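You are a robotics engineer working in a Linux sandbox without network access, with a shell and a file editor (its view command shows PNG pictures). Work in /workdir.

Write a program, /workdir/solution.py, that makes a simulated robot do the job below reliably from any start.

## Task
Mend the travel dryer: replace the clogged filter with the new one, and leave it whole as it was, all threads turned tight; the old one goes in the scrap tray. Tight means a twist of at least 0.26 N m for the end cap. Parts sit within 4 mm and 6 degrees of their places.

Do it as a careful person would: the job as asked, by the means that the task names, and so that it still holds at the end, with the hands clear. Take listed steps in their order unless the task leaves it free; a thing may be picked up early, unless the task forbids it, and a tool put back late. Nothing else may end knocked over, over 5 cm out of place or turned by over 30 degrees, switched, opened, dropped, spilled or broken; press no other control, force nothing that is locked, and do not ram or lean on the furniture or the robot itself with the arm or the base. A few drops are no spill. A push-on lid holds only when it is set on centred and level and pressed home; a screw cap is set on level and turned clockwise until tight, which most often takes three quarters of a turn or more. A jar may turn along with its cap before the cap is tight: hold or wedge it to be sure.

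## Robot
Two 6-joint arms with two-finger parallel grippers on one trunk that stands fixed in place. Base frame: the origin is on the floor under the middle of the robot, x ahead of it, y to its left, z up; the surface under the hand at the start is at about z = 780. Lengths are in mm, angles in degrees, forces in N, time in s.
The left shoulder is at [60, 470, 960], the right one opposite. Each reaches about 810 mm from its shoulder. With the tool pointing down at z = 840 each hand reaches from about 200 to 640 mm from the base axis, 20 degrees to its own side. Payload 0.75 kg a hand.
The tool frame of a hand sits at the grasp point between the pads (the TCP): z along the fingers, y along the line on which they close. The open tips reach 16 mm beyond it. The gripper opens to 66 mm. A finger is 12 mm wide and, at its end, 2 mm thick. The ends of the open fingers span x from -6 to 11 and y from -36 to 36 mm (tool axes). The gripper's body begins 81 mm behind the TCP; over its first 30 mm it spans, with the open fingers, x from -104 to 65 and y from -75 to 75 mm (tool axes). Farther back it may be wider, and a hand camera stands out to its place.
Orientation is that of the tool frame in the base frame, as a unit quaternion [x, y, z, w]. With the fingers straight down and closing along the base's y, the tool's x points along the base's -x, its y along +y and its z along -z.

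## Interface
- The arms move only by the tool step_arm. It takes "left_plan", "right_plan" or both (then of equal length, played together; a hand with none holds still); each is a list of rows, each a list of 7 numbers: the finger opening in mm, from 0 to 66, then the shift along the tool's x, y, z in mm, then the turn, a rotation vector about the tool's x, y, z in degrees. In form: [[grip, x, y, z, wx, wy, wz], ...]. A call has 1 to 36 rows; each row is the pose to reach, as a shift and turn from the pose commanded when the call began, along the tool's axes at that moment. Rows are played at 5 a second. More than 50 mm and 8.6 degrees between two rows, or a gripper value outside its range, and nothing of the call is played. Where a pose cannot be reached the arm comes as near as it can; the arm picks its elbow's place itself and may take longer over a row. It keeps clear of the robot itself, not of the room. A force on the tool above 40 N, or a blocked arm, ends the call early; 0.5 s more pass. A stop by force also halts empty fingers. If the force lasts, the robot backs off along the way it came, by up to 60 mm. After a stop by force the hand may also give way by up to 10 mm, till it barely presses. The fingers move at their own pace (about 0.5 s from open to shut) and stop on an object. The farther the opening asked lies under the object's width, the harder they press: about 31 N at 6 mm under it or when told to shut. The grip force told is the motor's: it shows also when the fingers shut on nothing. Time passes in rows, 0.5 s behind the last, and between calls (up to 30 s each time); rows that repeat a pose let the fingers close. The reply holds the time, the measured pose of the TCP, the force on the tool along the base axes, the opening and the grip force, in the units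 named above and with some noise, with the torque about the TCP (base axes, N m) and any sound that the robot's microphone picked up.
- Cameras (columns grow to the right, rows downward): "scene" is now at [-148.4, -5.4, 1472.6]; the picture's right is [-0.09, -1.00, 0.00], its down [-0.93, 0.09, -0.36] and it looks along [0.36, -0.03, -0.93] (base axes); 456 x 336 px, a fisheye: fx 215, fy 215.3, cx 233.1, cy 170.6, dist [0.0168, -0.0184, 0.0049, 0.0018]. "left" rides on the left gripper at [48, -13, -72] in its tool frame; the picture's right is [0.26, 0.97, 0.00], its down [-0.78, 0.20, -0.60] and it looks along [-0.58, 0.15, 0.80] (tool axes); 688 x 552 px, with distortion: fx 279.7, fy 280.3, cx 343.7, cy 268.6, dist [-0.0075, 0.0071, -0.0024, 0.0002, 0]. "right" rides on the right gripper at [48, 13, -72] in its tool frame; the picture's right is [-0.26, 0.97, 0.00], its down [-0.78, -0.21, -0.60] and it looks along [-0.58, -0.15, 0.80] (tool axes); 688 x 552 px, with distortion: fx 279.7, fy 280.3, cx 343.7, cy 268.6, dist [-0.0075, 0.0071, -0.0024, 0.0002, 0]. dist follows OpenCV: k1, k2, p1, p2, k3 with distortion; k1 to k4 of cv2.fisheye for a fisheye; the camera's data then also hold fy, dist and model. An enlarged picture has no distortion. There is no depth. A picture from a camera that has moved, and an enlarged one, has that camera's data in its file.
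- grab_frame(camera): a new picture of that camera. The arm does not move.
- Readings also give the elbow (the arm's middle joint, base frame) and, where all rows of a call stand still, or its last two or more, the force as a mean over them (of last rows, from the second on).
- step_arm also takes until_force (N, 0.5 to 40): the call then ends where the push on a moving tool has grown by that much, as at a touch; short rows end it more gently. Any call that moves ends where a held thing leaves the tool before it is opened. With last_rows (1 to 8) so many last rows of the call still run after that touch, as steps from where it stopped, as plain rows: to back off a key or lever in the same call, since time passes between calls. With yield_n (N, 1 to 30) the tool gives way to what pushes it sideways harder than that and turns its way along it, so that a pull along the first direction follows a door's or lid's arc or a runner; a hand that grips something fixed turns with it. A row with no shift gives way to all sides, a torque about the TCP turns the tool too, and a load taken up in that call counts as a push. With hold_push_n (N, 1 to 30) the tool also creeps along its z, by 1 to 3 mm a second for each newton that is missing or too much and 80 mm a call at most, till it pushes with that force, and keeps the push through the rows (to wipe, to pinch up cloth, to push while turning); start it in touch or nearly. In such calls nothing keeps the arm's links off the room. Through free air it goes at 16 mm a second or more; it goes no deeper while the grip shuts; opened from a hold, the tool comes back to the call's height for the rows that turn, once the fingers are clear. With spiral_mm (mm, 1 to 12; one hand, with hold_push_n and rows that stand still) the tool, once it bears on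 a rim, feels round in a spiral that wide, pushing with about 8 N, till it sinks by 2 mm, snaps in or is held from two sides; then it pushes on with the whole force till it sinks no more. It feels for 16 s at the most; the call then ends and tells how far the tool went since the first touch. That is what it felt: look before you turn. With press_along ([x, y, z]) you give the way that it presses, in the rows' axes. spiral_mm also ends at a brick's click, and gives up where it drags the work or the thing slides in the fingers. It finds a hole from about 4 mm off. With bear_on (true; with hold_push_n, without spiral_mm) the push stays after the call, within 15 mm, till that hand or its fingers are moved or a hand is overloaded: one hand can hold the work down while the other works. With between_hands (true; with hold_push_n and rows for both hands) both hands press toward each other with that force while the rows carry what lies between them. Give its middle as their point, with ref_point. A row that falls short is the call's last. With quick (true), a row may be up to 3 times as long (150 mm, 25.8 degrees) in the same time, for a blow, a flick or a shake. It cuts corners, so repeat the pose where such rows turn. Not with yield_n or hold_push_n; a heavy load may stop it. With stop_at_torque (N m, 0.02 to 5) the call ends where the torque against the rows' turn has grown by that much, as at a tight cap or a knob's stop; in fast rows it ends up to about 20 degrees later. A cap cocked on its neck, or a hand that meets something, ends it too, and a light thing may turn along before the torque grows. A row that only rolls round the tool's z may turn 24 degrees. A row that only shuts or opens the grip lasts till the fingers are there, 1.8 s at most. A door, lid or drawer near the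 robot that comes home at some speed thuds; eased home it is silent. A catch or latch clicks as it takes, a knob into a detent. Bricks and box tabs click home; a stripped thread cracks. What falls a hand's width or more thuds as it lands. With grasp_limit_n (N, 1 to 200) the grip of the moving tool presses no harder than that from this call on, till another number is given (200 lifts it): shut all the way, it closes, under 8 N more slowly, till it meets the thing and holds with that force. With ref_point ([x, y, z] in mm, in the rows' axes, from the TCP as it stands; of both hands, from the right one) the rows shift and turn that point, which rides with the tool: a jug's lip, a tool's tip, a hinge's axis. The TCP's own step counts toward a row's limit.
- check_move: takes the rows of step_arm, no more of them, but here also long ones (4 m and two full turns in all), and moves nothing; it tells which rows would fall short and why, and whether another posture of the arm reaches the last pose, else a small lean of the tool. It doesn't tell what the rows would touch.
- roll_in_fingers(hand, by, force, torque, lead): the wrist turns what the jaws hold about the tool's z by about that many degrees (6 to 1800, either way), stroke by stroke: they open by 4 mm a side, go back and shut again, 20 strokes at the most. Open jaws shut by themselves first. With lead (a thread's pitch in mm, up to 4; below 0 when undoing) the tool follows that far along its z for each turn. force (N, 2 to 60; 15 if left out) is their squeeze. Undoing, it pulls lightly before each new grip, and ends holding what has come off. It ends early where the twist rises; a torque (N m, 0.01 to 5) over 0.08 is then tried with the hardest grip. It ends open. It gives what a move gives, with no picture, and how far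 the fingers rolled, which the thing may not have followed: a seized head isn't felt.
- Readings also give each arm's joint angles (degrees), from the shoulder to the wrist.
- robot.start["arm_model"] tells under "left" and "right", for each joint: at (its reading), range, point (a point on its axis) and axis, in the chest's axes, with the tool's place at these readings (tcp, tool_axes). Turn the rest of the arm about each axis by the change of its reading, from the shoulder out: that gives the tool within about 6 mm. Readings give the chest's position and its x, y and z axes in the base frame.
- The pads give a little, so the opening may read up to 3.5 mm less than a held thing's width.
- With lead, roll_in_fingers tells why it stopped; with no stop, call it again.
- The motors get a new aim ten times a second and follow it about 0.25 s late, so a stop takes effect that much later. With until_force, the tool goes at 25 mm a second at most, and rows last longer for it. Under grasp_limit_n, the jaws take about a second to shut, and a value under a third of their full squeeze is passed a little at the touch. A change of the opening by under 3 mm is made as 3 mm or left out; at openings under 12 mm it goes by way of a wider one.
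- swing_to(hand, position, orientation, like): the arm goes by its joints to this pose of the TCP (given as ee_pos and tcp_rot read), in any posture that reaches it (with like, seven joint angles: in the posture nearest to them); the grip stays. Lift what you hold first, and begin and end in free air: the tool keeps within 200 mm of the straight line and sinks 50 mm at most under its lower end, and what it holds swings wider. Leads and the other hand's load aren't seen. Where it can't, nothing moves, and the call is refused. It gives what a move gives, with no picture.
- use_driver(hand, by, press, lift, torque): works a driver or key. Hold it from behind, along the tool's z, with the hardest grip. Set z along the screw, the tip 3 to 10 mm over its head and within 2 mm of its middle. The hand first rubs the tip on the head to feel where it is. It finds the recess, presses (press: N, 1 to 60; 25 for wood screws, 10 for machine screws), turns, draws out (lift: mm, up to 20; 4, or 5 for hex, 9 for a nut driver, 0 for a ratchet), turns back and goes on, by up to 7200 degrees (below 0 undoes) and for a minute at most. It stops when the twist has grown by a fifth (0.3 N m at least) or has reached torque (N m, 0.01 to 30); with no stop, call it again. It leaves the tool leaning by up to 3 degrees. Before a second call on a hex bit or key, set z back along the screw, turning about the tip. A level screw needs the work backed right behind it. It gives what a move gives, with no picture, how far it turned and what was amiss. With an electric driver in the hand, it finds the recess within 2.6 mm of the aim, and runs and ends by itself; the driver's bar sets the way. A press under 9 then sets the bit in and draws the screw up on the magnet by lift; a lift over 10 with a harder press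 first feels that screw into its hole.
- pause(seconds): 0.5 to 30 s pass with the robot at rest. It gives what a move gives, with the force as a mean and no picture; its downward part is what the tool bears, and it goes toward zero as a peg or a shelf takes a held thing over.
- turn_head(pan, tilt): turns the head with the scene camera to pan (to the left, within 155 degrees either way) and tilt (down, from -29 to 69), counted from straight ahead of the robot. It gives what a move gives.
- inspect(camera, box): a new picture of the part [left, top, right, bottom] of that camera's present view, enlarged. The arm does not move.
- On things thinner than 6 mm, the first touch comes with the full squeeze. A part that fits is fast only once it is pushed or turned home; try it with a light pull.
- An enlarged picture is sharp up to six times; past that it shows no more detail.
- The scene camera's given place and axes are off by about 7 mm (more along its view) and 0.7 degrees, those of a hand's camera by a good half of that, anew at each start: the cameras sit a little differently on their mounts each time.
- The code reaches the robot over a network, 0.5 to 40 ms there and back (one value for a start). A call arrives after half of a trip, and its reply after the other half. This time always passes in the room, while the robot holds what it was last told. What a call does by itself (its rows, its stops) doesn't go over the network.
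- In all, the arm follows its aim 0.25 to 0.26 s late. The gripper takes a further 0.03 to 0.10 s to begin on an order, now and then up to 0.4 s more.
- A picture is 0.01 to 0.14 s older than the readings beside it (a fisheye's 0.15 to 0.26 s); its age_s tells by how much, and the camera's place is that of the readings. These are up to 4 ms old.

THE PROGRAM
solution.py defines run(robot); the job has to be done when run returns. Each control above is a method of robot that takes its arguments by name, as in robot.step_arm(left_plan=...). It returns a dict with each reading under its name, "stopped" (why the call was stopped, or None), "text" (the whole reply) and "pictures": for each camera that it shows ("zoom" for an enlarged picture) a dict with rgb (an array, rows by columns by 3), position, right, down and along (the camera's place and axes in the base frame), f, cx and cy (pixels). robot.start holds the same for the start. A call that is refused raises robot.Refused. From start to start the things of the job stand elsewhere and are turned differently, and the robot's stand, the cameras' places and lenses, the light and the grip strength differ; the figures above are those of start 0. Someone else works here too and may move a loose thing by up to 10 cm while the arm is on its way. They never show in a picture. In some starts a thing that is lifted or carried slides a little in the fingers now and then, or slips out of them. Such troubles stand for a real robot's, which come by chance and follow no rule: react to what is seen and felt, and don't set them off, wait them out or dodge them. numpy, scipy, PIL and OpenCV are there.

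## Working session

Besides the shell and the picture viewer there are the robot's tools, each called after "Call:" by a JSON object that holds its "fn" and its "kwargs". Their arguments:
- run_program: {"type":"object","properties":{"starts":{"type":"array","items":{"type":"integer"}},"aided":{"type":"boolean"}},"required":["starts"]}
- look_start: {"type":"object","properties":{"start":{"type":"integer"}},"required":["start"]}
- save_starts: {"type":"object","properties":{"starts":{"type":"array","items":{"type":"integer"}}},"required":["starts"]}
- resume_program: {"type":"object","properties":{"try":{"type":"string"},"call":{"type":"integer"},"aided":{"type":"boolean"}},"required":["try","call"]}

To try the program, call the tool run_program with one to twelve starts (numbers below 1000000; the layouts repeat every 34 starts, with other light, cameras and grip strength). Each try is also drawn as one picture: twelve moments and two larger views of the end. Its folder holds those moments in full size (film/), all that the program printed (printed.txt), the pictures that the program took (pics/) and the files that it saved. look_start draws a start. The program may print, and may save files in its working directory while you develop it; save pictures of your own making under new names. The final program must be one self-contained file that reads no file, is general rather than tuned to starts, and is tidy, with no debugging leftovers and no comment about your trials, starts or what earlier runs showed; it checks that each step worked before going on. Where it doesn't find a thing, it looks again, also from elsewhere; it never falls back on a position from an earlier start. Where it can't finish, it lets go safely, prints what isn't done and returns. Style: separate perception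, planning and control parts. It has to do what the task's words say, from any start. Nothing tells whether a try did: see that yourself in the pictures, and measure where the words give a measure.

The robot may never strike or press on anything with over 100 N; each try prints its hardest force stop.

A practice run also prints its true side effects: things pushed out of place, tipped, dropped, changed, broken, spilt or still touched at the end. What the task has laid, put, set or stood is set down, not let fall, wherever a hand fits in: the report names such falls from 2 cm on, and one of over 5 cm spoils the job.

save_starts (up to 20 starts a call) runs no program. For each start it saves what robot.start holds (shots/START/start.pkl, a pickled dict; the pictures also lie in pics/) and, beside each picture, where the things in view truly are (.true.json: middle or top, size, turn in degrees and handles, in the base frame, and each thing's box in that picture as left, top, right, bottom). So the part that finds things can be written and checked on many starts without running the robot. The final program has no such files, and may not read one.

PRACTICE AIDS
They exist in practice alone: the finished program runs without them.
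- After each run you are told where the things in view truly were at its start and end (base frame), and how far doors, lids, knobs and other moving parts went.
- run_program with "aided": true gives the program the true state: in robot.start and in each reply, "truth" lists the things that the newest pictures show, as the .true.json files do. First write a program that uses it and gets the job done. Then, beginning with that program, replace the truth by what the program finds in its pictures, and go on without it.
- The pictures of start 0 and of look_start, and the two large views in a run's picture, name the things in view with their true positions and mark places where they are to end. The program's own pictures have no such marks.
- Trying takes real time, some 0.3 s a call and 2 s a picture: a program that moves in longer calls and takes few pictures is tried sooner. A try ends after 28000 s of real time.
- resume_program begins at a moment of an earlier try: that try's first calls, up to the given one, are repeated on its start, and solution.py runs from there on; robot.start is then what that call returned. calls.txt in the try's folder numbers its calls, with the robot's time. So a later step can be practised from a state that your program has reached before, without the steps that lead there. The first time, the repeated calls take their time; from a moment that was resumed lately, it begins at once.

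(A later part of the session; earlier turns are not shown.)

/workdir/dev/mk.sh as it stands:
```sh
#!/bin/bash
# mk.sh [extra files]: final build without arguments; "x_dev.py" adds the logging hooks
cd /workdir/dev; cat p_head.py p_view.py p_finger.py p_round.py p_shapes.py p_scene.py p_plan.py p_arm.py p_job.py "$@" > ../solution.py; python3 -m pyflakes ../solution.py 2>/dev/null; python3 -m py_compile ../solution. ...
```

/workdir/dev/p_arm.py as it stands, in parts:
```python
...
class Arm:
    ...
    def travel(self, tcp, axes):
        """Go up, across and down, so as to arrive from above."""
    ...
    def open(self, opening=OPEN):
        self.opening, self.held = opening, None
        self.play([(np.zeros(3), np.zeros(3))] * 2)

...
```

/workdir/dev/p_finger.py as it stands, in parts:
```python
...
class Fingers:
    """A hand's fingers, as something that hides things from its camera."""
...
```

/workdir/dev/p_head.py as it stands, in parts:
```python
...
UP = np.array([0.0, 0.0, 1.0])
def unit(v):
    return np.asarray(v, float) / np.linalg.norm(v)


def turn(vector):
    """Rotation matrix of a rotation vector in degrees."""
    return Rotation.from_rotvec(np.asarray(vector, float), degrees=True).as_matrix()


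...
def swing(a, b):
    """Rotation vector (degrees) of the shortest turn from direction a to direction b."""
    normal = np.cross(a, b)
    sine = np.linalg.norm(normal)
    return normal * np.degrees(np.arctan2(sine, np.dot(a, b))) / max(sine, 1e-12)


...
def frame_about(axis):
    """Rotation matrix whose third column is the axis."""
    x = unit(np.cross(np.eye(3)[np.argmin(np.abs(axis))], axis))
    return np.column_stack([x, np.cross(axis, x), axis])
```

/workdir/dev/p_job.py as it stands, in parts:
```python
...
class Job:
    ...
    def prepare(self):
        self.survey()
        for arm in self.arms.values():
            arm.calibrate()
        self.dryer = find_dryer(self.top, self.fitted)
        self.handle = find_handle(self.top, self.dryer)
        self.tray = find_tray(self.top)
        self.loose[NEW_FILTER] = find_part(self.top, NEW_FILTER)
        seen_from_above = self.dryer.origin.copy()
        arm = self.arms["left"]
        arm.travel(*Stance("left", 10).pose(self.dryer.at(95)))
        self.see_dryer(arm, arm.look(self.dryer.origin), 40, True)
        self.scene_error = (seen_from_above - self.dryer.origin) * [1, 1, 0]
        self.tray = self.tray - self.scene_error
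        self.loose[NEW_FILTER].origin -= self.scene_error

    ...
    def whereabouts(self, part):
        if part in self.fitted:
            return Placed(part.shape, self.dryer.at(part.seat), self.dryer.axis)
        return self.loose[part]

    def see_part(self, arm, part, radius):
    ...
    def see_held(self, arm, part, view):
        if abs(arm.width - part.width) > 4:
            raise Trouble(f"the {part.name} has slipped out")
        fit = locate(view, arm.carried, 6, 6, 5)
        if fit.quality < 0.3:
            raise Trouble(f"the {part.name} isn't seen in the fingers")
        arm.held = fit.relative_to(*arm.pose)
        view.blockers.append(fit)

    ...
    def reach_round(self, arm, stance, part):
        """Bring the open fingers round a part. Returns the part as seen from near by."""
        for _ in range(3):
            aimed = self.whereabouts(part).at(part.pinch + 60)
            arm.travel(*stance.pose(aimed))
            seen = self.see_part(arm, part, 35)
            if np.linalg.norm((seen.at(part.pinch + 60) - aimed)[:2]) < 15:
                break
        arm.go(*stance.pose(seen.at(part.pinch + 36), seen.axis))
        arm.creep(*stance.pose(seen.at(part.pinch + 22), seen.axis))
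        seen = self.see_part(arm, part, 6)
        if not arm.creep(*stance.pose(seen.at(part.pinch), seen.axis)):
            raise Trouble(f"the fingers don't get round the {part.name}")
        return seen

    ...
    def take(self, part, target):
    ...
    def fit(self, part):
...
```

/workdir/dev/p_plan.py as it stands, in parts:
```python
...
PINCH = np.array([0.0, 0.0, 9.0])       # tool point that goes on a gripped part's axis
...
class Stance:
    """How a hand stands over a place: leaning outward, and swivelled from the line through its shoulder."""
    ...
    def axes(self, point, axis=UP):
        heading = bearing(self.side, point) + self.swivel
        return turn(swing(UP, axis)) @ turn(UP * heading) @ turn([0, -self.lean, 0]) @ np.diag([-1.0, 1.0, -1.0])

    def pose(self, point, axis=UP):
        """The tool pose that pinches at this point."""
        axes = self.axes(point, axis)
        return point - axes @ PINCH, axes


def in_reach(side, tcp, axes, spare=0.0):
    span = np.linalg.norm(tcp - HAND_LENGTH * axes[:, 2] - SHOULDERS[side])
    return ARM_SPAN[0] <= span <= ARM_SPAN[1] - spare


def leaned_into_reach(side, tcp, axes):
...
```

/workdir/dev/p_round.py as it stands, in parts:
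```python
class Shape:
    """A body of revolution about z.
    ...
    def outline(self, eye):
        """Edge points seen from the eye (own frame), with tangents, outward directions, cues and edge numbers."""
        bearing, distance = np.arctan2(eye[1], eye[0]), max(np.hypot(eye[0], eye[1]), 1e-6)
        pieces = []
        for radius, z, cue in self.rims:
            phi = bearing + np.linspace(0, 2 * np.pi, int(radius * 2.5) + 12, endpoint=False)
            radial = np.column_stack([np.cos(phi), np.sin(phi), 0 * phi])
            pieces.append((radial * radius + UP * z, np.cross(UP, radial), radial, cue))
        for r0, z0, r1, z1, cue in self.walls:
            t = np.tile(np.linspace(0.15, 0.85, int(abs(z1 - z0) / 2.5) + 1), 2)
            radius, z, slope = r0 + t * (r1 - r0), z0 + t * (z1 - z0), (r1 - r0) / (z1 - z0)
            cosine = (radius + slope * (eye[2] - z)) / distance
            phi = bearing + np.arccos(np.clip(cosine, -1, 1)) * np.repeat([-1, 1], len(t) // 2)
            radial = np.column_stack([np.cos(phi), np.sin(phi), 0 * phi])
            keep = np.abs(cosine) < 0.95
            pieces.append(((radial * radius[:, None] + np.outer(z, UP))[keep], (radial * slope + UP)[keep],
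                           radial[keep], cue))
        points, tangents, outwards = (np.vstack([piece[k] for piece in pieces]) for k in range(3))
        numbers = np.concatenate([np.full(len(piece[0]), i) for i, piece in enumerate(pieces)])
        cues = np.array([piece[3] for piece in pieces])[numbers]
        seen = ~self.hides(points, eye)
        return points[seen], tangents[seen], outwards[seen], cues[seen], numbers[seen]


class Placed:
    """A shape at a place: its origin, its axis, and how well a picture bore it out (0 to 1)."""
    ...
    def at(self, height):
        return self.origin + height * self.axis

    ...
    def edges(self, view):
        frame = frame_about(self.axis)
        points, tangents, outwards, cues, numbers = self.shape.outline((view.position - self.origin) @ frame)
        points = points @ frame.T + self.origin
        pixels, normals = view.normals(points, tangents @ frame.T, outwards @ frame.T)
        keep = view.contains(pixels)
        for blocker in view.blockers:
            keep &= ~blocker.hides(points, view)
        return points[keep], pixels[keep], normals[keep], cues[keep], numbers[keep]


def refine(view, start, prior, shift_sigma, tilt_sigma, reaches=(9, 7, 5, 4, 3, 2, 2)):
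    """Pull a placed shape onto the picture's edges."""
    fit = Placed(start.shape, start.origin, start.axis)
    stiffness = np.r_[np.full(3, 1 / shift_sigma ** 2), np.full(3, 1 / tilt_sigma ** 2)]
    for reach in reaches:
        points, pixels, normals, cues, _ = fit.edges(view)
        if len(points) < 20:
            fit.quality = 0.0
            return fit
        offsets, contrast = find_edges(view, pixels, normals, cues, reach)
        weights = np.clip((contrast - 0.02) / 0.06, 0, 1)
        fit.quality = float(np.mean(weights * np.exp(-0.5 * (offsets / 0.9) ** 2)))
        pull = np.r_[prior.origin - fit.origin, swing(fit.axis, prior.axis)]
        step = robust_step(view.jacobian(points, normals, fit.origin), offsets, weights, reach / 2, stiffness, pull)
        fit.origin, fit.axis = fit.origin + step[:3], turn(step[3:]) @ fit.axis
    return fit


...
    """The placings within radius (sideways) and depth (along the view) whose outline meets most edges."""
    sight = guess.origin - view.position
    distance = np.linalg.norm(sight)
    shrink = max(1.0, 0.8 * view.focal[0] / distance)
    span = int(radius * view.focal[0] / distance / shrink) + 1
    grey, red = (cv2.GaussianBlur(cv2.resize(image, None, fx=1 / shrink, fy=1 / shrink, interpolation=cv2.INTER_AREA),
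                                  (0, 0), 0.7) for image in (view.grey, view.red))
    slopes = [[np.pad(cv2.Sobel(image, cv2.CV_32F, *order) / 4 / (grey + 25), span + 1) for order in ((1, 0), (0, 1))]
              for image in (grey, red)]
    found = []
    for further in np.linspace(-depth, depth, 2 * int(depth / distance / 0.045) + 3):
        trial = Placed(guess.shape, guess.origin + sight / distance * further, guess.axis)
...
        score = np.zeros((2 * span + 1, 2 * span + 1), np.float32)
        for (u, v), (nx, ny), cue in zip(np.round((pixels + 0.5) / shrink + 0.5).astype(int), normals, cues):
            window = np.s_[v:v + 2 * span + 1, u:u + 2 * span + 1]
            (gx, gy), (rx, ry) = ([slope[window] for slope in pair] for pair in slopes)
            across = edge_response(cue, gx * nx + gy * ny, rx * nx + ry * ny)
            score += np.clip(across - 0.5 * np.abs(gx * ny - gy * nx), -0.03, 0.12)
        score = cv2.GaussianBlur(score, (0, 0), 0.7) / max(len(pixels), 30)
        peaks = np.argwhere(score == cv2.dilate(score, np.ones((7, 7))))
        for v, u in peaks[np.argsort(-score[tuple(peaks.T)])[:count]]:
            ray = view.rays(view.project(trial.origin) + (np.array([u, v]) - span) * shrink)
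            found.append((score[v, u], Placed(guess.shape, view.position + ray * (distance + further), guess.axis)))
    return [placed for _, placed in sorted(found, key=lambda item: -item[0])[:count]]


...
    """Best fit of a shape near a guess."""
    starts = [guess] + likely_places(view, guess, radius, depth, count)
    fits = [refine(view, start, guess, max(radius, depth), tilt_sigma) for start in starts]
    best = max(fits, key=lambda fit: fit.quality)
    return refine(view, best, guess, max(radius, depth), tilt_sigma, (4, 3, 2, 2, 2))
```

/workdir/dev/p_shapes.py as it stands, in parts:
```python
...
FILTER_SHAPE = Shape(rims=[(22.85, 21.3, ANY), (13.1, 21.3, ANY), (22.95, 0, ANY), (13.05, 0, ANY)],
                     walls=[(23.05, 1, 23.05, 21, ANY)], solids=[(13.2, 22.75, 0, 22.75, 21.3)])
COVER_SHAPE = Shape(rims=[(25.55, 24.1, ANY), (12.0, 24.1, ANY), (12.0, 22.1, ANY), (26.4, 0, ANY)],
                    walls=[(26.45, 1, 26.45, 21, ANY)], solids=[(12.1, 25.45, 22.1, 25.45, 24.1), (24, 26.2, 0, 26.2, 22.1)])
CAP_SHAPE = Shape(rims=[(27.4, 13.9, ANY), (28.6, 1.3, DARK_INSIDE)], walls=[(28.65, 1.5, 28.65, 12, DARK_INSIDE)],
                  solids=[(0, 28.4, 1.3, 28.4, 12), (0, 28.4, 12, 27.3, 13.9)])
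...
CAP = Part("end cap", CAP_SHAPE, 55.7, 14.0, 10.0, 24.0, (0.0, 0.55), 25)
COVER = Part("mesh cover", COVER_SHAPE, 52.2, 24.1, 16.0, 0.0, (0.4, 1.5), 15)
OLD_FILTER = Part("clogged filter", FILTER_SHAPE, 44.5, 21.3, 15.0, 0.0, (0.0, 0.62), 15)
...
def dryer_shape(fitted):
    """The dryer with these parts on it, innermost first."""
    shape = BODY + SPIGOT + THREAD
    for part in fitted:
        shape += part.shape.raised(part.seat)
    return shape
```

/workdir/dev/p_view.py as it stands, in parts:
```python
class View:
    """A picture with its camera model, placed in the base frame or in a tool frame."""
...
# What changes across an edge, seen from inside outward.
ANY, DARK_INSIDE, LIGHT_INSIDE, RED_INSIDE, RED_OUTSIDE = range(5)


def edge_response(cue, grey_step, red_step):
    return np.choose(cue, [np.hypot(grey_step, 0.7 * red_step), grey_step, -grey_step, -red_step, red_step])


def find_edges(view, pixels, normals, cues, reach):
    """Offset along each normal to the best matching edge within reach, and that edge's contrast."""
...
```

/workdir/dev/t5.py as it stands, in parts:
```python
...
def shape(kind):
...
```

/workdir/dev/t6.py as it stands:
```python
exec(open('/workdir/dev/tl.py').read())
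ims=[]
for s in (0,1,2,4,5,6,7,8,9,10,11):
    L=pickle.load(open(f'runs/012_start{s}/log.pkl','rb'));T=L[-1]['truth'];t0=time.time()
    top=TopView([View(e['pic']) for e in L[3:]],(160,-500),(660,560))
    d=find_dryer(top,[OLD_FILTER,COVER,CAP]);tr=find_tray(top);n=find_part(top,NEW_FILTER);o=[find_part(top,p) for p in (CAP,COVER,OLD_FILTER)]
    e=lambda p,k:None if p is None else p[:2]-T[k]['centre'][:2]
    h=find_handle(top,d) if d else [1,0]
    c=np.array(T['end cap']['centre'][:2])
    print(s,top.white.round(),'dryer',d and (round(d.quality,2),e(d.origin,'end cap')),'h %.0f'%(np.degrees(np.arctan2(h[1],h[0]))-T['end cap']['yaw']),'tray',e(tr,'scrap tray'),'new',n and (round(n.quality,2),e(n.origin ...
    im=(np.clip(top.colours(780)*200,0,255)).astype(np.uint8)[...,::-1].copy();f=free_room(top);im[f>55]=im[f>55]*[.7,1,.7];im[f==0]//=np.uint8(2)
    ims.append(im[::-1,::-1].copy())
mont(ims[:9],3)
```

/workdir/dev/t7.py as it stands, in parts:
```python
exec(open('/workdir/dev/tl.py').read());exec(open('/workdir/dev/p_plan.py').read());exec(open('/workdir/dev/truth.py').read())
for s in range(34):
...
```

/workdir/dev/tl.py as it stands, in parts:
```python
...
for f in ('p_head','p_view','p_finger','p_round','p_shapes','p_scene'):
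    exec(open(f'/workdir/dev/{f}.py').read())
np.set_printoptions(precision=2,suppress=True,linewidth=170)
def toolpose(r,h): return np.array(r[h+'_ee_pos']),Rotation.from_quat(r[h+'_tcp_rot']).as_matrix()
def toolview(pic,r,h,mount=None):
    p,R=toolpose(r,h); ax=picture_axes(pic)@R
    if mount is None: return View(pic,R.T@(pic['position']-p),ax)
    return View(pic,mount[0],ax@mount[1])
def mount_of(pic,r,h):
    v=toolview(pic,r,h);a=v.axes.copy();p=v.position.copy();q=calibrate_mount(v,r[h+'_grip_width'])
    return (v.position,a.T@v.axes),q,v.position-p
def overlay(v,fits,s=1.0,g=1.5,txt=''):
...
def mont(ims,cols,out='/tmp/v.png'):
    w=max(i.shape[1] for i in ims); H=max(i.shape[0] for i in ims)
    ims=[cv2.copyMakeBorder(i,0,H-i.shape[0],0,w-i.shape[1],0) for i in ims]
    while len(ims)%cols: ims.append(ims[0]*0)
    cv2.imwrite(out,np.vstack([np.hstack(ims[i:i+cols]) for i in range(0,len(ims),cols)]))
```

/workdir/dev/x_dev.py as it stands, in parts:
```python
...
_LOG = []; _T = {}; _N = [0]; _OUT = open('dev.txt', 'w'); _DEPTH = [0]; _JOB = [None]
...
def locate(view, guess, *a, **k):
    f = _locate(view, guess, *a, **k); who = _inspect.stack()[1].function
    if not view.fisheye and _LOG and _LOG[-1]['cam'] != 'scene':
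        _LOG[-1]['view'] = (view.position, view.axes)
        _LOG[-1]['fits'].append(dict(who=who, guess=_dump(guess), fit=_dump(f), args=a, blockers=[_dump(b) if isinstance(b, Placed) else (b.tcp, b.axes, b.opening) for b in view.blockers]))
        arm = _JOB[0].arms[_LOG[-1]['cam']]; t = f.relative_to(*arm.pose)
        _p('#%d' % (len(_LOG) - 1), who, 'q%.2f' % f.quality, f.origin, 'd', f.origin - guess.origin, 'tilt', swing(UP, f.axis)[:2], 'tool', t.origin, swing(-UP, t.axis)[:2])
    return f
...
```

```bash
cd /workdir; cat > dev/ov.py <<'E'
"""ov.py RUNDIR scale cols idx... : overlays of logged fits -> /tmp/v.png"""
exec(open('/workdir/dev/tl.py').read())
def undump(d): return Placed(Shape(d['rims'],d['walls'],d['solids']),d['origin'],d['axis'],d['q'])
def logview(e):
    return View(e['pic'],*e['view']) if 'view' in e else View(e['pic'])
def blockers(f): return [undump(b) if isinstance(b,dict) else Fingers(*b) for b in f['blockers']]
def draw(e,s,txt=''):
    v=logview(e);im=overlay(v,[],s=s,txt=txt+' '+' '.join('%s %.2f'%(f['who'][4:],f['fit']['q']) for f in e['fits']))
    for f in e['fits']:
        v.blockers=blockers(f);P,u,n,c,_=undump(f['fit']).edges(v)
        if not len(P): continue
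        o,ct=find_edges(v,u,n,c,2)
        for x,oo,cc in zip(u,o,ct): cv2.circle(im,tuple(np.round(((x+.5)*s-.5)*16).astype(int)),12,(0,255,0) if abs(oo)<1 and cc>.04 else (255,0,255),-1,cv2.LINE_AA,4)
    return im
def load(r): return pickle.load(open(glob.glob(f'/workdir/runs/{r}/log.pkl')[0],'rb'))
if __name__=='__main__' and len(sys.argv)>3:
    ims=[];L=load(sys.argv[1])
    for a in sys.argv[4:]:
        if ':' in a: r,a=a.split(':');L=load(r)
        ims.append(draw(L[int(a)],float(sys.argv[2]),a))
    mont(ims,int(sys.argv[3]))
E
head -30 runs/014_start2/dev.txt; python3 dev/ov.py 014_start2 .6 3 6 7 8
```

```text
  0 > do
  0  > prepare
  0   > survey
  3    spin -60.4 r t5 [ 275.2  -85.3 1086.3] F [-2.8, -4.3, -2.5] M [0.13, -0.06, 0.01] w 66.0 0.1 sw-0 
 10   < survey  
 11   calib 0.98 [ 53.4  -9.7 -71.9]
 12   calib 0.99 [ 51.1  10.7 -71.2]
 12   #5 onto_level q0.70 [326.3  66.2 926.7] d [-5.7  0.2  6.7] tilt [-0.4 -0.9] tool [-195.8  433.2  101. ] [  1.  -11.4]
 12   #5 onto_level q0.08 [400.  -67.3 894.1] d [ 14.   -3.3 -25.9] tilt [-0.2  0.1] tool [-231.8  283.7  126.5] [  0.5 -10.4]
 12   #5 onto_level q0.07 [413.2   2.4 894. ] d [ 31.2  20.4 -26. ] tilt [ 0.  -0.1] tool [-264.6  346.3  120.8] [  0.4 -10.8]
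 12   #5 onto_level q0.84 [332.1 216.8 788.1] d [-1.9 -1.2  4.1] tilt [-0.1 -0.1] tool [-271.   574.4  228.8] [  0.4 -10.7]
 12   #5 onto_level q0.32 [474.  456.3 782.4] d [-0.   0.3 -1.6] tilt [-0.1  0.1] tool [-475.4  760.9  197.3] [  0.4 -10.5]
 12   #5 onto_level q0.30 [485.3 324.9 781.9] d [ 1.3  0.9 -2.1] tilt [-0.2  0.1] tool [-447.6  632.1  202.3] [  0.5 -10.5]
 12   #5 onto_level q0.45 [666.5 188.1 786.6] d [-3.5  2.1  2.6] tilt [-0.  -0.1] tool [-576.6  447.6  172.1] [  0.4 -10.7]
 12   #5 onto_level q0.36 [587.2 477.2 785.7] d [-2.8 -0.8  1.7] tilt [0.1 0. ] tool [-587.2  747.2  172.9] [  0.2 -10.6]
 15   #6 see_dryer q0.31 [317.1  83.3 887.5] d [-14.6  16.4 -32.5] tilt [-0.7 -0.9] tool [ 48.8  -2.6 132.2] [-0.2  9.8]
 15   tilt [-0.4  1.1  0. ]
 15  < prepare  
 15  > unscrew
 15   > strokes
 15   < strokes  
 15   > reach_round left Stance(side='left', lean=0, swivel=0.0) end cap
 18    #7 see_dryer q0.39 [317.1  83.7 851.5] d [  2.3  -1.2 -36.4] tilt [-4.  -4.2] tool [ -4.7   2.6 139.8] [-1.4 -6.1]
 18    tilt [-1.7  6.7  0. ]
 20    creep True err [-1.5 -0.9  0.3] 0.8 l t21 [305.4  92.5 917.1] F [2.4, -4.6, -1.3] M [0.11, 0.08, 0.03] w 66.0 0.0 sw0
 21    #8 see_dryer q0.15 [314.3  88.8 847.9] d [ 7.4 -4.6 -4. ] tilt [-1.2 -3.1] tool [-8.9  5.5 69.1] [-2.  -3.5]
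 21    RAISED reach_round NotThere('the dryer')
 21   RAISED unscrew NotThere('the dryer')
 21  RAISED do NotThere('the dryer')
 21 Traceback (most recent call last):
```

View /tmp/v.png

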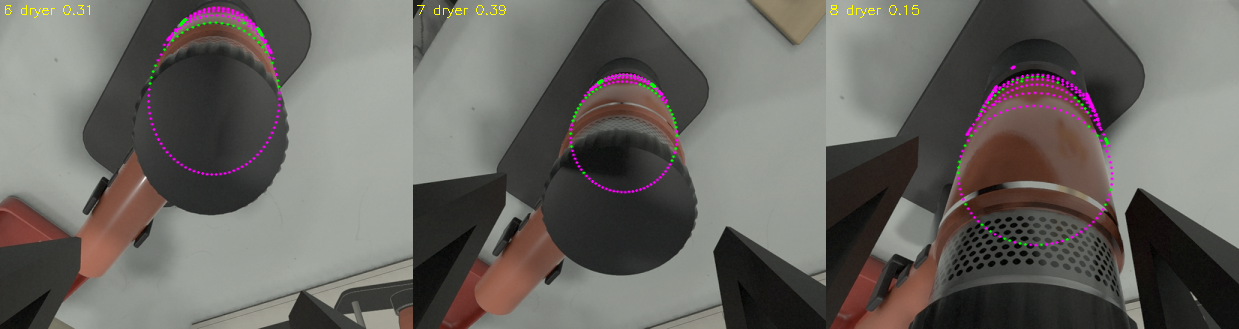

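```bash
cd /workdir; cat > /tmp/a.py <<'E'
__name__='x';exec(open('dev/ov.py').read())
L=load('014_start2');e=L[6];v=logview(e);f=e['fits'][0];v.blockers=blockers(f);g=undump(f['guess']);print(g.origin,v.position,v.focal,v.centre,v.size,e['read']['left_ee_pos'])
for c in [g]+likely_places(v,g,40,15,8)+[Placed(g.shape,[320,81,919],UP)]:
    r=refine(v,c,g,40,4);print(c.origin,'->',r.origin,'%.2f'%r.quality,swing(UP,r.axis))
E
python3 /tmp/a.py; grep -n "def likely_places" -A26 dev/p_round.py | head -5
```

```text
[331.68  66.89 920.  ] [ 286.42  114.79 1086.89] [558.4 558.4] [339.4 532.1] [688 548] [331.4, 65.4, 1026.5]
[331.68  66.89 920.  ] -> [333.75  65.38 915.63] 0.01 [-1.59  0.05  0.  ]
[315.    85.16 927.7 ] -> [315.19  84.12 927.55] 0.24 [-1.17  1.3   0.  ]
[315.12  85.64 919.9 ] -> [316.22  86.68 916.85] 0.16 [ 1.7  -2.95  0.  ]
[315.13  85.41 912.23] -> [316.42  84.15 906.05] 0.25 [-1.55 -1.41  0.  ]
[315.93  85.41 904.66] -> [317.05  83.28 887.44] 0.31 [-0.66 -0.94  0.  ]
[313.37  86.66 904.06] -> [312.27  87.25 905.88] 0.09 [-0.09  2.24  0.  ]
[316.23  84.97 897.09] -> [317.06  83.28 887.38] 0.31 [-0.66 -0.94  0.  ]
[309.55  87.04 918.8 ] -> [310.8   86.46 920.75] 0.05 [-0.8  -1.73  0.  ]
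[312.83  90.01 918.82] -> [315.5   88.58 916.81] 0.11 [-1.98 -3.12  0.  ]
[320.  81. 919.] -> [318.45  81.57 919.52] 0.55 [ 1.56  0.97 -0.  ]
108:def likely_places(view, guess, radius, depth, count):
109-    """The placings within radius (sideways) and depth (along the view) whose outline meets most edges."""
110-    sight = guess.origin - view.position
111-    distance = np.linalg.norm(sight)
112-    shrink = max(1.0, 0.8 * view.focal[0] / distance)
```

```bash
cd /workdir; cat > dev/t8.py <<'E'
"""convergence test of locate from bad guesses"""
__name__='x';exec(open('dev/ov.py').read())
from multiprocessing import Pool
S=[]
def add(e,shape,o,m=None,tag=''):
    v=toolview(e['pic'],e['read'],e['cam'],m or e['mount']);p,R=toolpose(e['read'],e['cam']);v.blockers=[Fingers(np.zeros(3),np.eye(3),e['read'][e['cam']+'_grip_width'])]
    S.append((tag,v,Placed(shape,R.T@(o-p),R.T@UP)))
L=pickle.load(open('runs/011_start2/log.pkl','rb'));O=np.array([319.6,81,919])
for k,a,ft in (('cover',20,[OLD_FILTER,COVER]),('filter',54,[OLD_FILTER]),('bare',88,[])):
    for i in (0,2,4,6): add(L[a+i],dryer_shape(ft),O-[0,0,4*(i==6)],tag=k)
for i in (16,18): add(L[i],CAP_SHAPE,np.array([323,344,780]),tag='Cap')
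for i in (50,52): add(L[i],COVER_SHAPE,np.array([333,428,779]),tag='Cover')
for i in (84,86): add(L[i],FILTER_SHAPE,np.array([239,377,779]),tag='Filter')
W=dryer_shape([OLD_FILTER,COVER,CAP])
for s,o in ((2,O),(1,np.array([380,17.5,919]))):
    L=pickle.load(open(f'runs/006_start{s}/log.pkl','rb'));m=mount_of(L[0]['pic'],L[0]['read'],'left')[0]
    for e in L[9::4]: add(e,W,o,m,tag='whole')
L=load('014_start2')
for i in (6,7):
    v=logview(L[i]);v.blockers=blockers(L[i]['fits'][0]);S.append(('new',v,Placed(W,[318.5,81.6,919.5],UP)))
def job(k):
    tag,v,g=S[k];rng=np.random.default_rng(k);t=locate(v,g,5,5,3);out=[];t0=time.time()
    for n in range(5):
        d=rng.uniform(-1,1,3)*[20,20,8];d=frame_about(t.axis)@d;f=locate(v,Placed(g.shape,t.origin+d,turn(rng.normal(0,2.2,3))@t.axis),35,15,4)
        out.append('ok' if np.linalg.norm(f.origin-t.origin)<1 else '%.0f/%.2f'%(np.linalg.norm(f.origin-t.origin),f.quality))
    return '%s %.2f '%(tag,t.quality)+' '.join(out),sum(o=='ok' for o in out),(time.time()-t0)/5
import __main__;__main__.job=job;job.__module__='__main__'
R=Pool(8).map(job,range(len(S)))
print(' | '.join(r[0] for r in R if r[1]<5));print(sum(r[1] for r in R),'of',5*len(R),'time',np.mean([r[2] for r in R]))
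E
nproc; OMP_NUM_THREADS=1 python3 dev/t8.py
```

```text
2
cover 0.44 1/0.32 1/0.43 ok ok 2/0.31 | Cap 0.75 ok ok ok ok 1/0.51 | whole 0.62 ok ok ok ok 4/0.39 | whole 0.60 ok ok ok ok 2/0.23 | new 0.55 ok 11/0.22 ok ok 5/0.42
122 of 130 time 2.272476361348079
```

```bash
cd /workdir; python3 - <<'E'
s=open('/workdir/dev/p_round.py').read()
s=s.replace('''        _, pixels, normals, cues, _ = trial.edges(view)
''','''        _, pixels, normals, cues, numbers = trial.edges(view)
        gaps = np.linalg.norm(pixels[:, None] - pixels, axis=2)
        distinct = ~np.any((gaps < 2 * shrink) & (numbers[:, None] != numbers) & (cues[:, None] != cues), axis=1)
        pixels, normals, cues = pixels[distinct], normals[distinct], cues[distinct]
''')
i=s.index("def locate(")
s=s[:i]+'''def locate(view, guess, radius, depth, tilt_sigma, count=5):
    """Best fit of a shape within radius (sideways) and depth (along the view) of a guess."""
    def best_from(starts, reaches):
        fits = [refine(view, start, guess, max(radius, depth), tilt_sigma, reaches) for start in starts]
        return max(fits, key=lambda fit: fit.quality)

    best = best_from([guess] + likely_places(view, guess, radius, depth, count), (9, 7, 5, 4, 3, 2, 2))
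    sight = unit(best.origin - view.position)
    up = unit(best.axis - sight * (best.axis @ sight))
    for _ in range(3):
        # Rims that lie close together are easily mistaken for each other, so try the neighbouring places too.
        before = best.quality
        nudges = [0 * up, 2 * up, -2 * up, 4 * sight + up, 4 * sight - up, -4 * sight + up, -4 * sight - up]
        best = best_from([Placed(best.shape, best.origin + nudge, best.axis) for nudge in nudges], (6, 4, 3, 2, 2))
        if best.quality < before + 0.03:
            break
    return best
'''
s=s.replace(", reaches=(9, 7, 5, 4, 3, 2, 2)):",", reaches):")
open('/workdir/dev/p_round.py','w').write(s)
E
sed -i 's/Pool(8)/Pool(2)/' dev/t8.py; OMP_NUM_THREADS=1 python3 dev/t8.py
```

```text
cover 0.43 ok ok 1/0.44 ok ok | new 0.55 ok 11/0.22 ok ok 5/0.40
127 of 130 time 0.6398322655604437
```

```bash
cd /workdir; cat > /tmp/a.py <<'E'
__name__='x';exec(open('dev/ov.py').read())
L=load('014_start2');e=L[6];v=logview(e);f=e['fits'][0];v.blockers=blockers(f);g=undump(f['guess'])
t=locate(v,Placed(g.shape,[318.5,81.6,919.5],UP),4,4,3)
P,u,n,c,num=t.edges(v);o,ct=find_edges(v,u,n,c,2)
for k in np.unique(num): m=num==k;print(k,(g.shape.rims+g.shape.walls)[k],m.sum(),'ct %.2f'%np.median(ct[m]),'o %.2f'%np.median(o[m]))
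cs=likely_places(v,g,40,15,8)
for c in cs: print(c.origin-t.origin)
ims=[overlay(v,[x],s=1)[:330,150:540] for x in (t,cs[0],Placed(g.shape,t.origin,UP))];mont(ims,3)
E
python3 /tmp/a.py
```

```text
0 (28.4, -0.5, 3) 29 ct 0.00 o -2.25
1 (28.9, -4.1, 3) 33 ct 0.13 o 0.13
2 (29.1, -6.5, 4) 33 ct 0.00 o -1.38
14 (26.4, 0.0, 0) 21 ct 0.21 o -1.49
15 (27.4, 37.9, 0) 80 ct 0.25 o -0.05
16 (28.6, 25.3, 1) 29 ct 0.05 o -1.58
17 (28.8, -50, 28.8, -8, 3) 34 ct 0.18 o -0.20
18 (28.1, -65, 29.0, -53, 3) 10 ct 0.19 o 0.05
23 (28.65, 25.5, 28.65, 36.0, 1) 10 ct 0.32 o 0.03
[-2.29  2.61  8.58]
[-3.84  3.91  8.05]
[-7.93  8.93  6.54]
[-1.68  4.36  0.62]
[-1.18  4.64 -7.06]
[-5.73  6.71 -8.13]
[-6.06  7.17 -0.58]
[1.98 0.48 2.05]
```

View /tmp/v.png

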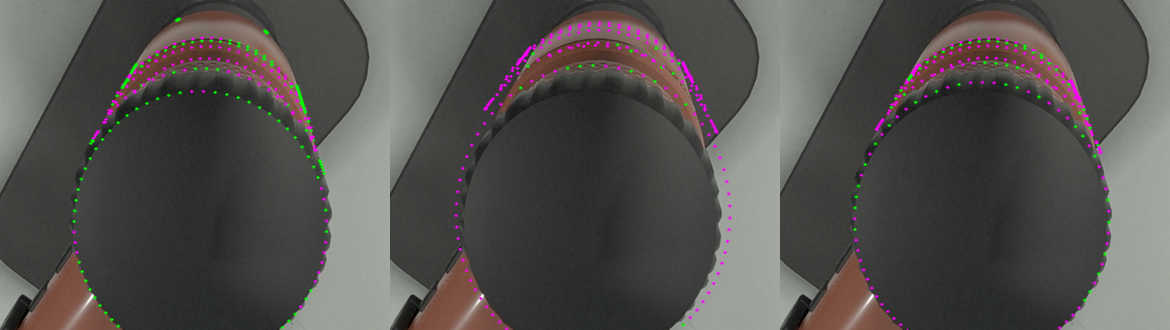

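```bash
cd /workdir; python3 - <<'E'
s=open('/workdir/dev/p_round.py').read()
i=s.index("def likely_places(");j=s.index("def locate(")
s=s[:i]+'''def likely_places(view, guess, radius, depth, count):
    """The placings within radius (across the picture) and depth (along the sight) whose outline meets most edges."""
    sight = guess.origin - view.position
    distance = np.linalg.norm(sight)
    shrink = max(1.0, 0.8 * view.focal[0] / distance)
    shifts = np.arange(-int(radius), int(radius) + 1.0)
    grey, red = (cv2.GaussianBlur(cv2.resize(image, None, fx=1 / shrink, fy=1 / shrink, interpolation=cv2.INTER_AREA),
                                  (0, 0), 0.8) for image in (view.grey, view.red))
    slopes = np.pad([cv2.Sobel(image, cv2.CV_32F, *order) / 4 / (grey + 25)
                     for image in (grey, red) for order in ((1, 0), (0, 1))], ((0, 0), (1, 1), (1, 1)))
    found = []
    for further in np.linspace(-depth, depth, 2 * int(depth / distance / 0.045) + 3):
        trial = Placed(guess.shape, guess.origin + sight / distance * further, guess.axis)
        points, pixels, normals, cues = trial.edges(view)
        scales = view.focal[0] / ((points - view.position) @ view.axes[2])
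        score = np.zeros((len(shifts), len(shifts)), np.float32)
        for pixel, scale, (nx, ny), cue in zip(pixels, scales, normals, cues):
            columns, rows = ((pixel[:, None] + scale * shifts + 0.5) / shrink + 1).astype(int)
            gx, gy, rx, ry = slopes.take(rows, axis=1, mode="clip").take(columns, axis=2, mode="clip")
            across = edge_response(cue, gx * nx + gy * ny, rx * nx + ry * ny)
            score += np.clip(across - 0.5 * np.abs(gx * ny - gy * nx), -0.03, 0.12)
        score = cv2.GaussianBlur(score, (0, 0), 0.7) / max(len(pixels), 30)
        peaks = np.argwhere(score == cv2.dilate(score, np.ones((7, 7))))
        for row, column in peaks[np.argsort(-score[tuple(peaks.T)])[:count]]:
            origin = trial.origin + shifts[[column, row]] @ view.axes[:2]
            found.append((score[row, column], Placed(guess.shape, origin, guess.axis)))
    return [placed for _, placed in sorted(found, key=lambda item: -item[0])[:count]]


'''+s[j:]
s=s.replace("Edge points seen from the eye (own frame), with tangents, outward directions, cues and edge numbers.","Edge points seen from the eye (own frame), with tangents, outward directions and cues.")
s=s.replace('''        numbers = np.concatenate([np.full(len(piece[0]), i) for i, piece in enumerate(pieces)])
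        cues = np.array([piece[3] for piece in pieces])[numbers]
''','''        cues = np.concatenate([np.full(len(piece[0]), piece[3]) for piece in pieces])
''').replace(", cues[seen], numbers[seen]",", cues[seen]").replace("outwards, cues, numbers =","outwards, cues =").replace(", cues[keep], numbers[keep]",", cues[keep]").replace("normals, cues, _ = fit","normals, cues = fit")
open('/workdir/dev/p_round.py','w').write(s)
for f in ('tl','ov'):
    s=open(f'/workdir/dev/{f}.py').read().replace("P,u,n,c,_=","P,u,n,c=");open(f'/workdir/dev/{f}.py','w').write(s)
s=open('/workdir/dev/p_view.py').read()
s=s.replace('''def edge_response(cue, grey_step, red_step):
    return np.choose(cue, [np.hypot(grey_step, 0.7 * red_step), grey_step, -grey_step, -red_step, red_step])''','''def edge_response(cue, grey_step, red_step):
    signed = (cue == DARK_INSIDE) * grey_step + (1.0 * (cue == RED_OUTSIDE) - (cue == RED_INSIDE)) * red_step
    return signed + (cue == ANY) * np.sqrt(grey_step ** 2 + 0.5 * red_step ** 2)''').replace("ANY, DARK_INSIDE, LIGHT_INSIDE, RED_INSIDE, RED_OUTSIDE = range(5)","ANY, DARK_INSIDE, RED_INSIDE, RED_OUTSIDE = range(4)")
open('/workdir/dev/p_view.py','w').write(s)
E
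OMP_NUM_THREADS=1 python3 dev/t8.py; python3 dev/t6.py | cut -c1-150 | head -4
```

```text
cover 0.44 1/0.43 ok ok ok 2/0.40 | new 0.55 ok ok ok ok 5/0.43
127 of 130 time 0.45073850154876716
0 [145. 141. 130.] dryer (0.68, array([ 1.7 , -2.27])) h 2 tray [-3.5 -4.5] new (0.84, array([2.01, 0.83])) 3.6s
1 [155. 164. 151.] dryer (0.7, array([ 7.12, 13.28])) h 4 tray [ 4.27 13.81] new (0.82, array([ 9.66, 15.93])) 3.6s
2 [131. 134. 127.] dryer (0.71, array([16.69, -4.95])) h 5 tray [ 16. -10.] new (0.83, array([20.28, -3.44])) 3.5s
4 [154. 157. 150.] dryer (0.71, array([-6.97, -0.38])) h 4 tray [-5.89 -4.95] new (0.86, array([-6.33,  0.7 ])) 3.6s
```

```bash
cd /workdir; python3 - <<'E'
s=open('/workdir/dev/p_plan.py').read()
s=s.replace('''        return point - axes @ PINCH, axes

''','''        return point - axes @ PINCH, axes

    def vantage(self, point):
        """A pose above this point, from which the camera sees it aslant."""
        tcp, axes = self.pose(point + 60 * UP)
        return tcp + axes[:, 0] * max(30 - 1.5 * self.lean, 0), axes

''',1)
open('/workdir/dev/p_plan.py','w').write(s)
s=open('/workdir/dev/p_job.py').read()
s=s.replace('''arm.travel(*Stance("left", 10).pose(self.dryer.at(95)))''','''arm.travel(*Stance("left", 0).vantage(self.dryer.at(35)))''')
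s=s.replace('''            aimed = self.whereabouts(part).at(part.pinch + 60)
            arm.travel(*stance.pose(aimed))
            seen = self.see_part(arm, part, 35)
            if np.linalg.norm((seen.at(part.pinch + 60) - aimed)[:2]) < 15:''','''            aimed = self.whereabouts(part).at(part.pinch)
            arm.travel(*stance.vantage(aimed))
            seen = self.see_part(arm, part, 35)
            if np.linalg.norm((seen.at(part.pinch) - aimed)[:2]) < 15:''')
open('/workdir/dev/p_job.py','w').write(s)
s=open('/workdir/dev/x_dev.py').read()
s=s.replace("if not view.fisheye and _LOG and _LOG[-1]['cam'] != 'scene':","if view.blockers:")
open('/workdir/dev/x_dev.py','w').write(s)
E
dev/mk.sh x_dev.py
```

```text
(no output)
```

Call:
{"fn": "run_program", "kwargs": {"starts": [2], "aided": true}}

```text
start 2: the program ran to its end; ended at 354 s after 295 calls; force stops 0; side effects: td cap is still touched; picture: runs/015_start2/film.png
truly, at the start (base frame, mm): dryer stand middle [321.0, 34.0, 838.0], turned -83.0 degrees; cordless travel dryer middle [323.0, 14.0, 872.0], turned -83.0 degrees; new filter middle [316.0, 223.0, 799.0], turned -76.0 degrees; mesh cover middle [316.0, 73.0, 932.0], turned -83.0 degrees; end cap middle [316.0, 73.0, 952.0], turned -83.0 degrees; scrap tray top [319.0, -218.0, 784.0], turned -89.0 degrees; scrap tray middle [319.0, -218.0, 793.0], turned -89.0 degrees; filter board middle [316.0, 223.0, 784.0], turned -76.0 degrees
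truly, at the end (base frame, mm): dryer stand middle [339.0, 49.0, 843.0], turned -73.0 degrees; cordless travel dryer middle [350.0, 30.0, 877.0], turned -75.0 degrees; new filter middle [345.0, 91.0, 935.0], turned -80.0 degrees; mesh cover middle [345.0, 91.0, 937.0], turned -72.0 degrees; end cap middle [349.0, 92.0, 962.0], turned -93.0 degrees; clogged filter middle [324.0, -219.0, 795.0], turned -103.0 degrees; scrap tray top [319.0, -218.0, 784.0], turned -89.0 degrees; filter board middle [316.0, 223.0, 784.0], turned -76.0 degrees; scrap tray middle [319.0, -218.0, 793.0], turned -89.0 degrees; tail comb middle [245.0, -570.0, 759.0], turned -82.0 degrees; dryer leaflet middle [669.0, 24.0, 913.0], turned -105.0 degrees
^^^
  File "solution.py", line 1103, in screw_on
    cap = self.see_cap(arm, cap)
  File "solution.py", line 1049, in see_cap
    self.see_dryer(arm, view, 4)
    ~~~~~~~~~~~~~~^^^^^^^^^^^^^^
  File "solution.py", line 901, in see_dryer
    raise NotThere("the dryer")
<run_path>.NotThere: the dryer
```

```bash
cd /workdir; wc runs/015_start2/dev.txt; sed -n '8,75p' runs/015_start2/dev.txt | cut -c1-190
```

```text
  225  3521 20021 runs/015_start2/dev.txt
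 15   #6 see_dryer q0.64 [318.6  81.9 919.7] d [-13.2  14.9  -0.3] tilt [1.6 0.9] tool [ -7.1  -1.7 107.7] [0.2 2.2]
 15   tilt [-0.1 -1.8  0. ]
 15  < prepare  
 15  > unscrew
 15   > strokes
 15   < strokes  
 15   > reach_round left Stance(side='left', lean=0, swivel=0.0) end cap
 18    #7 see_dryer q0.66 [320.1  78.9 920.3] d [-0.1 -0.   0.3] tilt [0. 0.] tool [-32.3  -0.8 101.7] [-0.1 -0.8]
 18    tilt [-0.1 -1.8  0. ]
 24    creep True err [-0.2  0.5  0.8] 0.1 l t25 [320.   79.4 986.1] F [0.4, -1.3, 0.9] M [0.14, 0.1, 0.04] w 66.0 0.1 sw-0
 25    #8 see_dryer q0.58 [320.   79.1 920.4] d [-0.2  0.2  0.1] tilt [ 0. -0.] tool [-0.2 -0.2 65.7] [0. 0.]
 25    #8 see_part q0.68 [319.9  79.2 944.6] d [-0.1  0.1  0.2] tilt [0.3 0.1] tool [-0.1 -0.2 41.5] [0.1 0.3]
 31    creep True err [ 0.4 -0.2 -0.2] 0.2 l t31 [320.4  79.  963.4] F [1.3, -0.4, 1.2] M [0.08, -0.05, -0.03] w 66.0 0.2 sw0
 31   < reach_round [319.9  79.2 944.6] 
 32   spin -150.0 l t33 [320.4  79.3 961.3] F [0.1, -1.0, 1.2] M [0.11, 0.07, 0.04] w 66.0 0.0 sw-150 
 33   #9 see_cap q0.78 [321.4  78.6 944.8] d [ 1.4 -0.7  0.2] tilt [-0.2 -0.2] tool [ 1.3  0.3 16.5] [-0.3  0.7]
 33   #9 see_dryer q0.45 [321.1  78.6 920. ] d [ 1.1 -0.6 -0.5] tilt [-0.2 -0. ] tool [ 1.3  0.5 41.3] [-0.3  0.5]
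 39   creep True err [ 0.8  0.7 -1.1] 0.1 l t39 [322.1  79.4 962.7] F [2.4, -4.4, 1.4] M [0.1, 0.09, 0.04] w 66.0 0.1 sw-150
 40   shut 25.0 l t41 [321.9  79.4 962.5] F [3.2, -4.1, 2.0] M [0.15, 0.06, 0.0] w 55.9 22.8 sw-150 cap[316,74,952]/-83/0 cov[31
 41   spin 300.0 1.7 l t45 [320.2  78.9 964.1] F [-0.7, 0.1, -5.2] M [-0.04, -0.05, -0.03] w 55.9 22.4 sw150 
 43   spin -300.0 l t51 [320.5  79.3 964.6] F [-0.1, -0.9, -0.7] M [0.03, 0.07, 0.0] w 65.8 0.0 sw-150 
 44   #10 see_cap q0.75 [321.7  78.8 946.1] d [0.3 0.2 1.3] tilt [-0.3 -0.2] tool [ 1.2 -0.1 18.5] [-0.1  0.1]
 44   #10 see_dryer q0.46 [321.5  78.8 919.9] d [ 0.4  0.2 -0. ] tilt [-0.2  0. ] tool [ 1.   0.  44.7] [-0.2 -0.1]
 45   shut 25.0 l t53 [320.5  79.1 964.9] F [0.5, 1.3, 0.5] M [-0.02, -0.12, 0.01] w 55.9 22.6 sw-150 cap[316,74,953]/-144/0 cov[3
 46   spin 300.0 1.7 l t57 [320.5  79.4 966.2] F [1.5, -3.2, 0.0] M [0.09, 0.09, -0.06] w 55.9 22.4 sw149 
 48   spin -300.0 l t62 [320.7  79.8 966.9] F [0.7, -1.2, 1.1] M [0.09, 0.11, 0.05] w 66.0 0.1 sw-150 
 49   #11 see_cap q0.74 [321.2  78.8 947.9] d [-0.5 -0.   1.8] tilt [-0.3 -0.2] tool [ 0.8  0.7 19. ] [-0. -0.]
 49   #11 see_dryer q0.46 [321.   78.7 920. ] d [-0.5 -0.   0.1] tilt [-0.2 -0. ] tool [ 0.5  0.7 46.9] [-0.1 -0.2]
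 50   shut 25.0 l t64 [320.8  79.8 967. ] F [-0.1, 1.3, -0.3] M [0.06, -0.11, 0.0] w 56.1 22.6 sw-150 cap[316,74,955]/155/0 cov[31
 51   spin 300.0 1.7 l t68 [320.2  79.5 968.2] F [-0.8, 1.6, -3.2] M [0.0, -0.01, -0.08] w 56.1 22.6 sw150 
 53   spin -300.0 l t74 [320.1  79.3 968.9] F [-1.7, 0.7, -0.2] M [-0.06, -0.08, 0.03] w 66.0 0.1 sw-150 
 54   #12 see_cap q0.77 [321.2  79.2 949.6] d [-0.   0.4  1.7] tilt [-0.3 -0.1] tool [ 0.8 -0.5 19.3] [ 0.1 -0.3]
 54   #12 see_dryer q0.46 [321.   79.1 920.2] d [0.  0.4 0.2] tilt [-0.2  0.1] tool [ 0.5 -0.5 48.7] [ 0.1 -0.5]
 55   shut 25.0 l t76 [320.3  79.3 969. ] F [-0.1, 0.1, 0.4] M [0.0, -0.08, 0.0] w 56.1 22.6 sw-150 cap[315,74,957]/95/0 cov[315
 56   spin 300.0 1.7 l t79 [320.1  79.8 970.2] F [1.8, -3.5, -0.5] M [0.1, 0.07, 0.0] w 56.1 22.5 sw150 
 58   spin -300.0 l t84 [320.4  78.6 972.1] F [-0.2, -1.9, 0.3] M [0.11, -0.01, -0.01] w 66.0 0.0 sw-150 
 59   #13 see_cap q0.77 [320.9  78.9 950.6] d [-0.2 -0.3  1. ] tilt [-0.2 -0.2] tool [ 0.2 -0.6 21.5] [ 0.4 -0.3]
 59   #13 see_dryer q0.47 [320.6  78.4 920.3] d [-0.4 -0.7  0.1] tilt [-0.1  0. ] tool [-0.2 -0.3 51.8] [ 0.3 -0.5]
 63   creep True err [-0.5  0.6 -2.5] 0.2 l t89 [320.4  79.5 967.1] F [-1.0, 2.9, -0.3] M [-0.1, -0.14, 0.03] w 66.0 0.2 sw-150
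 64   shut 25.0 l t90 [319.5  79.8 966.3] F [-0.2, 0.1, 2.2] M [0.05, 0.04, 0.0] w 56.1 22.3 sw-150 cap[315,74,958]/34/0 cov[315
 65   spin 300.0 1.7 l t94 [320.1  80.1 967.2] F [-1.4, 2.8, -1.6] M [-0.07, -0.07, -0.01] w 56.1 22.9 sw150 
 65   > lift left end cap
 72    creep True err [-0.2  0.3  0.7] 0.5 l t101 [319.9  80.4 981.4] F [-0.2, 0.7, -2.4] M [-0.13, -0.13, -0.02] w 56.1 22.7 sw150
 74    #14 see_held q0.63 [319.4  79.2 999.7] d [-0.3 -0.   0.1] tilt [0.1 1.1] tool [ 1.8  0.3 15.6] [-0.4  0.8]
 74   < lift  cap[314,75,1007]/-26/1 cov[315,74,932]/-82/0 new[316,223,799]/-76/0 dry[323,14,872]/-82/0
 74   > parking left 0 end cap
 74   < parking [288.5 352.  780. ] 
 74   > set_down left end cap 0 [288.5 352.  780. ]
 75    spin 149.6 l t104 [ 319.   80. 1017.] F [0.6, -0.1, -0.9] M [0.01, -0.05, 0.03] w 56.1 22.5 sw0 
 78    #15 see_held q0.72 [292.5 351.1 825.3] d [-0.1 -0.4 -0.2] tilt [-0.8 -0.8] tool [ 1.8 -0.1 15.9] [-0.2  0.7]
 80     ! stopped in row 8 (left hand): the force on the tool changed by as much as was asked; the commanded pose now lies on the row's line, as far along as the tool got
 80    touch_down 50.0 4.0 l t113 [286.7 351.  797. ] F [0.2, -0.5, 0.4] M [-0.08, -0.15, 0.04] w 56.1 22.3 sw0 
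 84    #16 see_part q0.72 [285.3 351.5 781. ] d [ 0.2 -0.2 -0.2] tilt [-0.2  0.3] tool [-4.2 -0.  61.1] [ 0.1 -0.4]
 84   < set_down  cap[286,348,788]/-147/0 cov[315,74,932]/-82/0 new[316,223,799]/-76/0 dry[323,14,872]/-82/0
 84  < unscrew  
 84  > parking left 20 mesh cover
 84  < parking [298.5 472.  780. ] 
 84  > take mesh cover [298.5 472.  780. ]
 84   > reach_round left Stance(side='left', lean=20, swivel=0.0) mesh cover
 88    #17 see_dryer q0.54 [319.5  79.3 917.5] d [-1.1  0.8 -2.8] tilt [0.6 0.4] tool [35.5 -3.4 86.7] [ 0.3 21.4]
 88    tilt [-0.1 -2.6  0. ]
 93    creep True err [-1.2 -0.1 -2.2] 0.3 l t128 [317.3  80.7 961.7] F [0.0, -1.3, 0.7] M [0.07, 0.07, -0.02] w 66.0 0.0 sw-0
 94    #18 see_dryer q0.56 [319.5  79.7 917.8] d [-0.8  1.4  0.4] tilt [-0.6 -0.3] tool [13.1  1.3 41.9] [ 0.  19.5]
 94    #18 see_part q0.64 [320.   78.7 917.1] d [ 0.5 -1.  -0.7] tilt [-0.7 -0.4] tool [12.3  1.2 43. ] [-0.  19.3]
100    creep True err [ 1.2  0.7 -1. ] 0.4 l t134 [319.4  82.2 940.5] F [0.1, 0.0, 1.2] M [-0.01, 0.08, 0.01] w 66.0 0.0 sw-0
100   < reach_round [320.   78.7 917.1] 
101   shut 15.0 l t136 [319.4  82.3 940.2] F [-1.0, 2.7, 1.9] M [-0.07, -0.19, 0.03] w 52.5 13.0 sw-1 cap[286,348,788]/-147/0 cov[
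101   > lift left mesh cover
```

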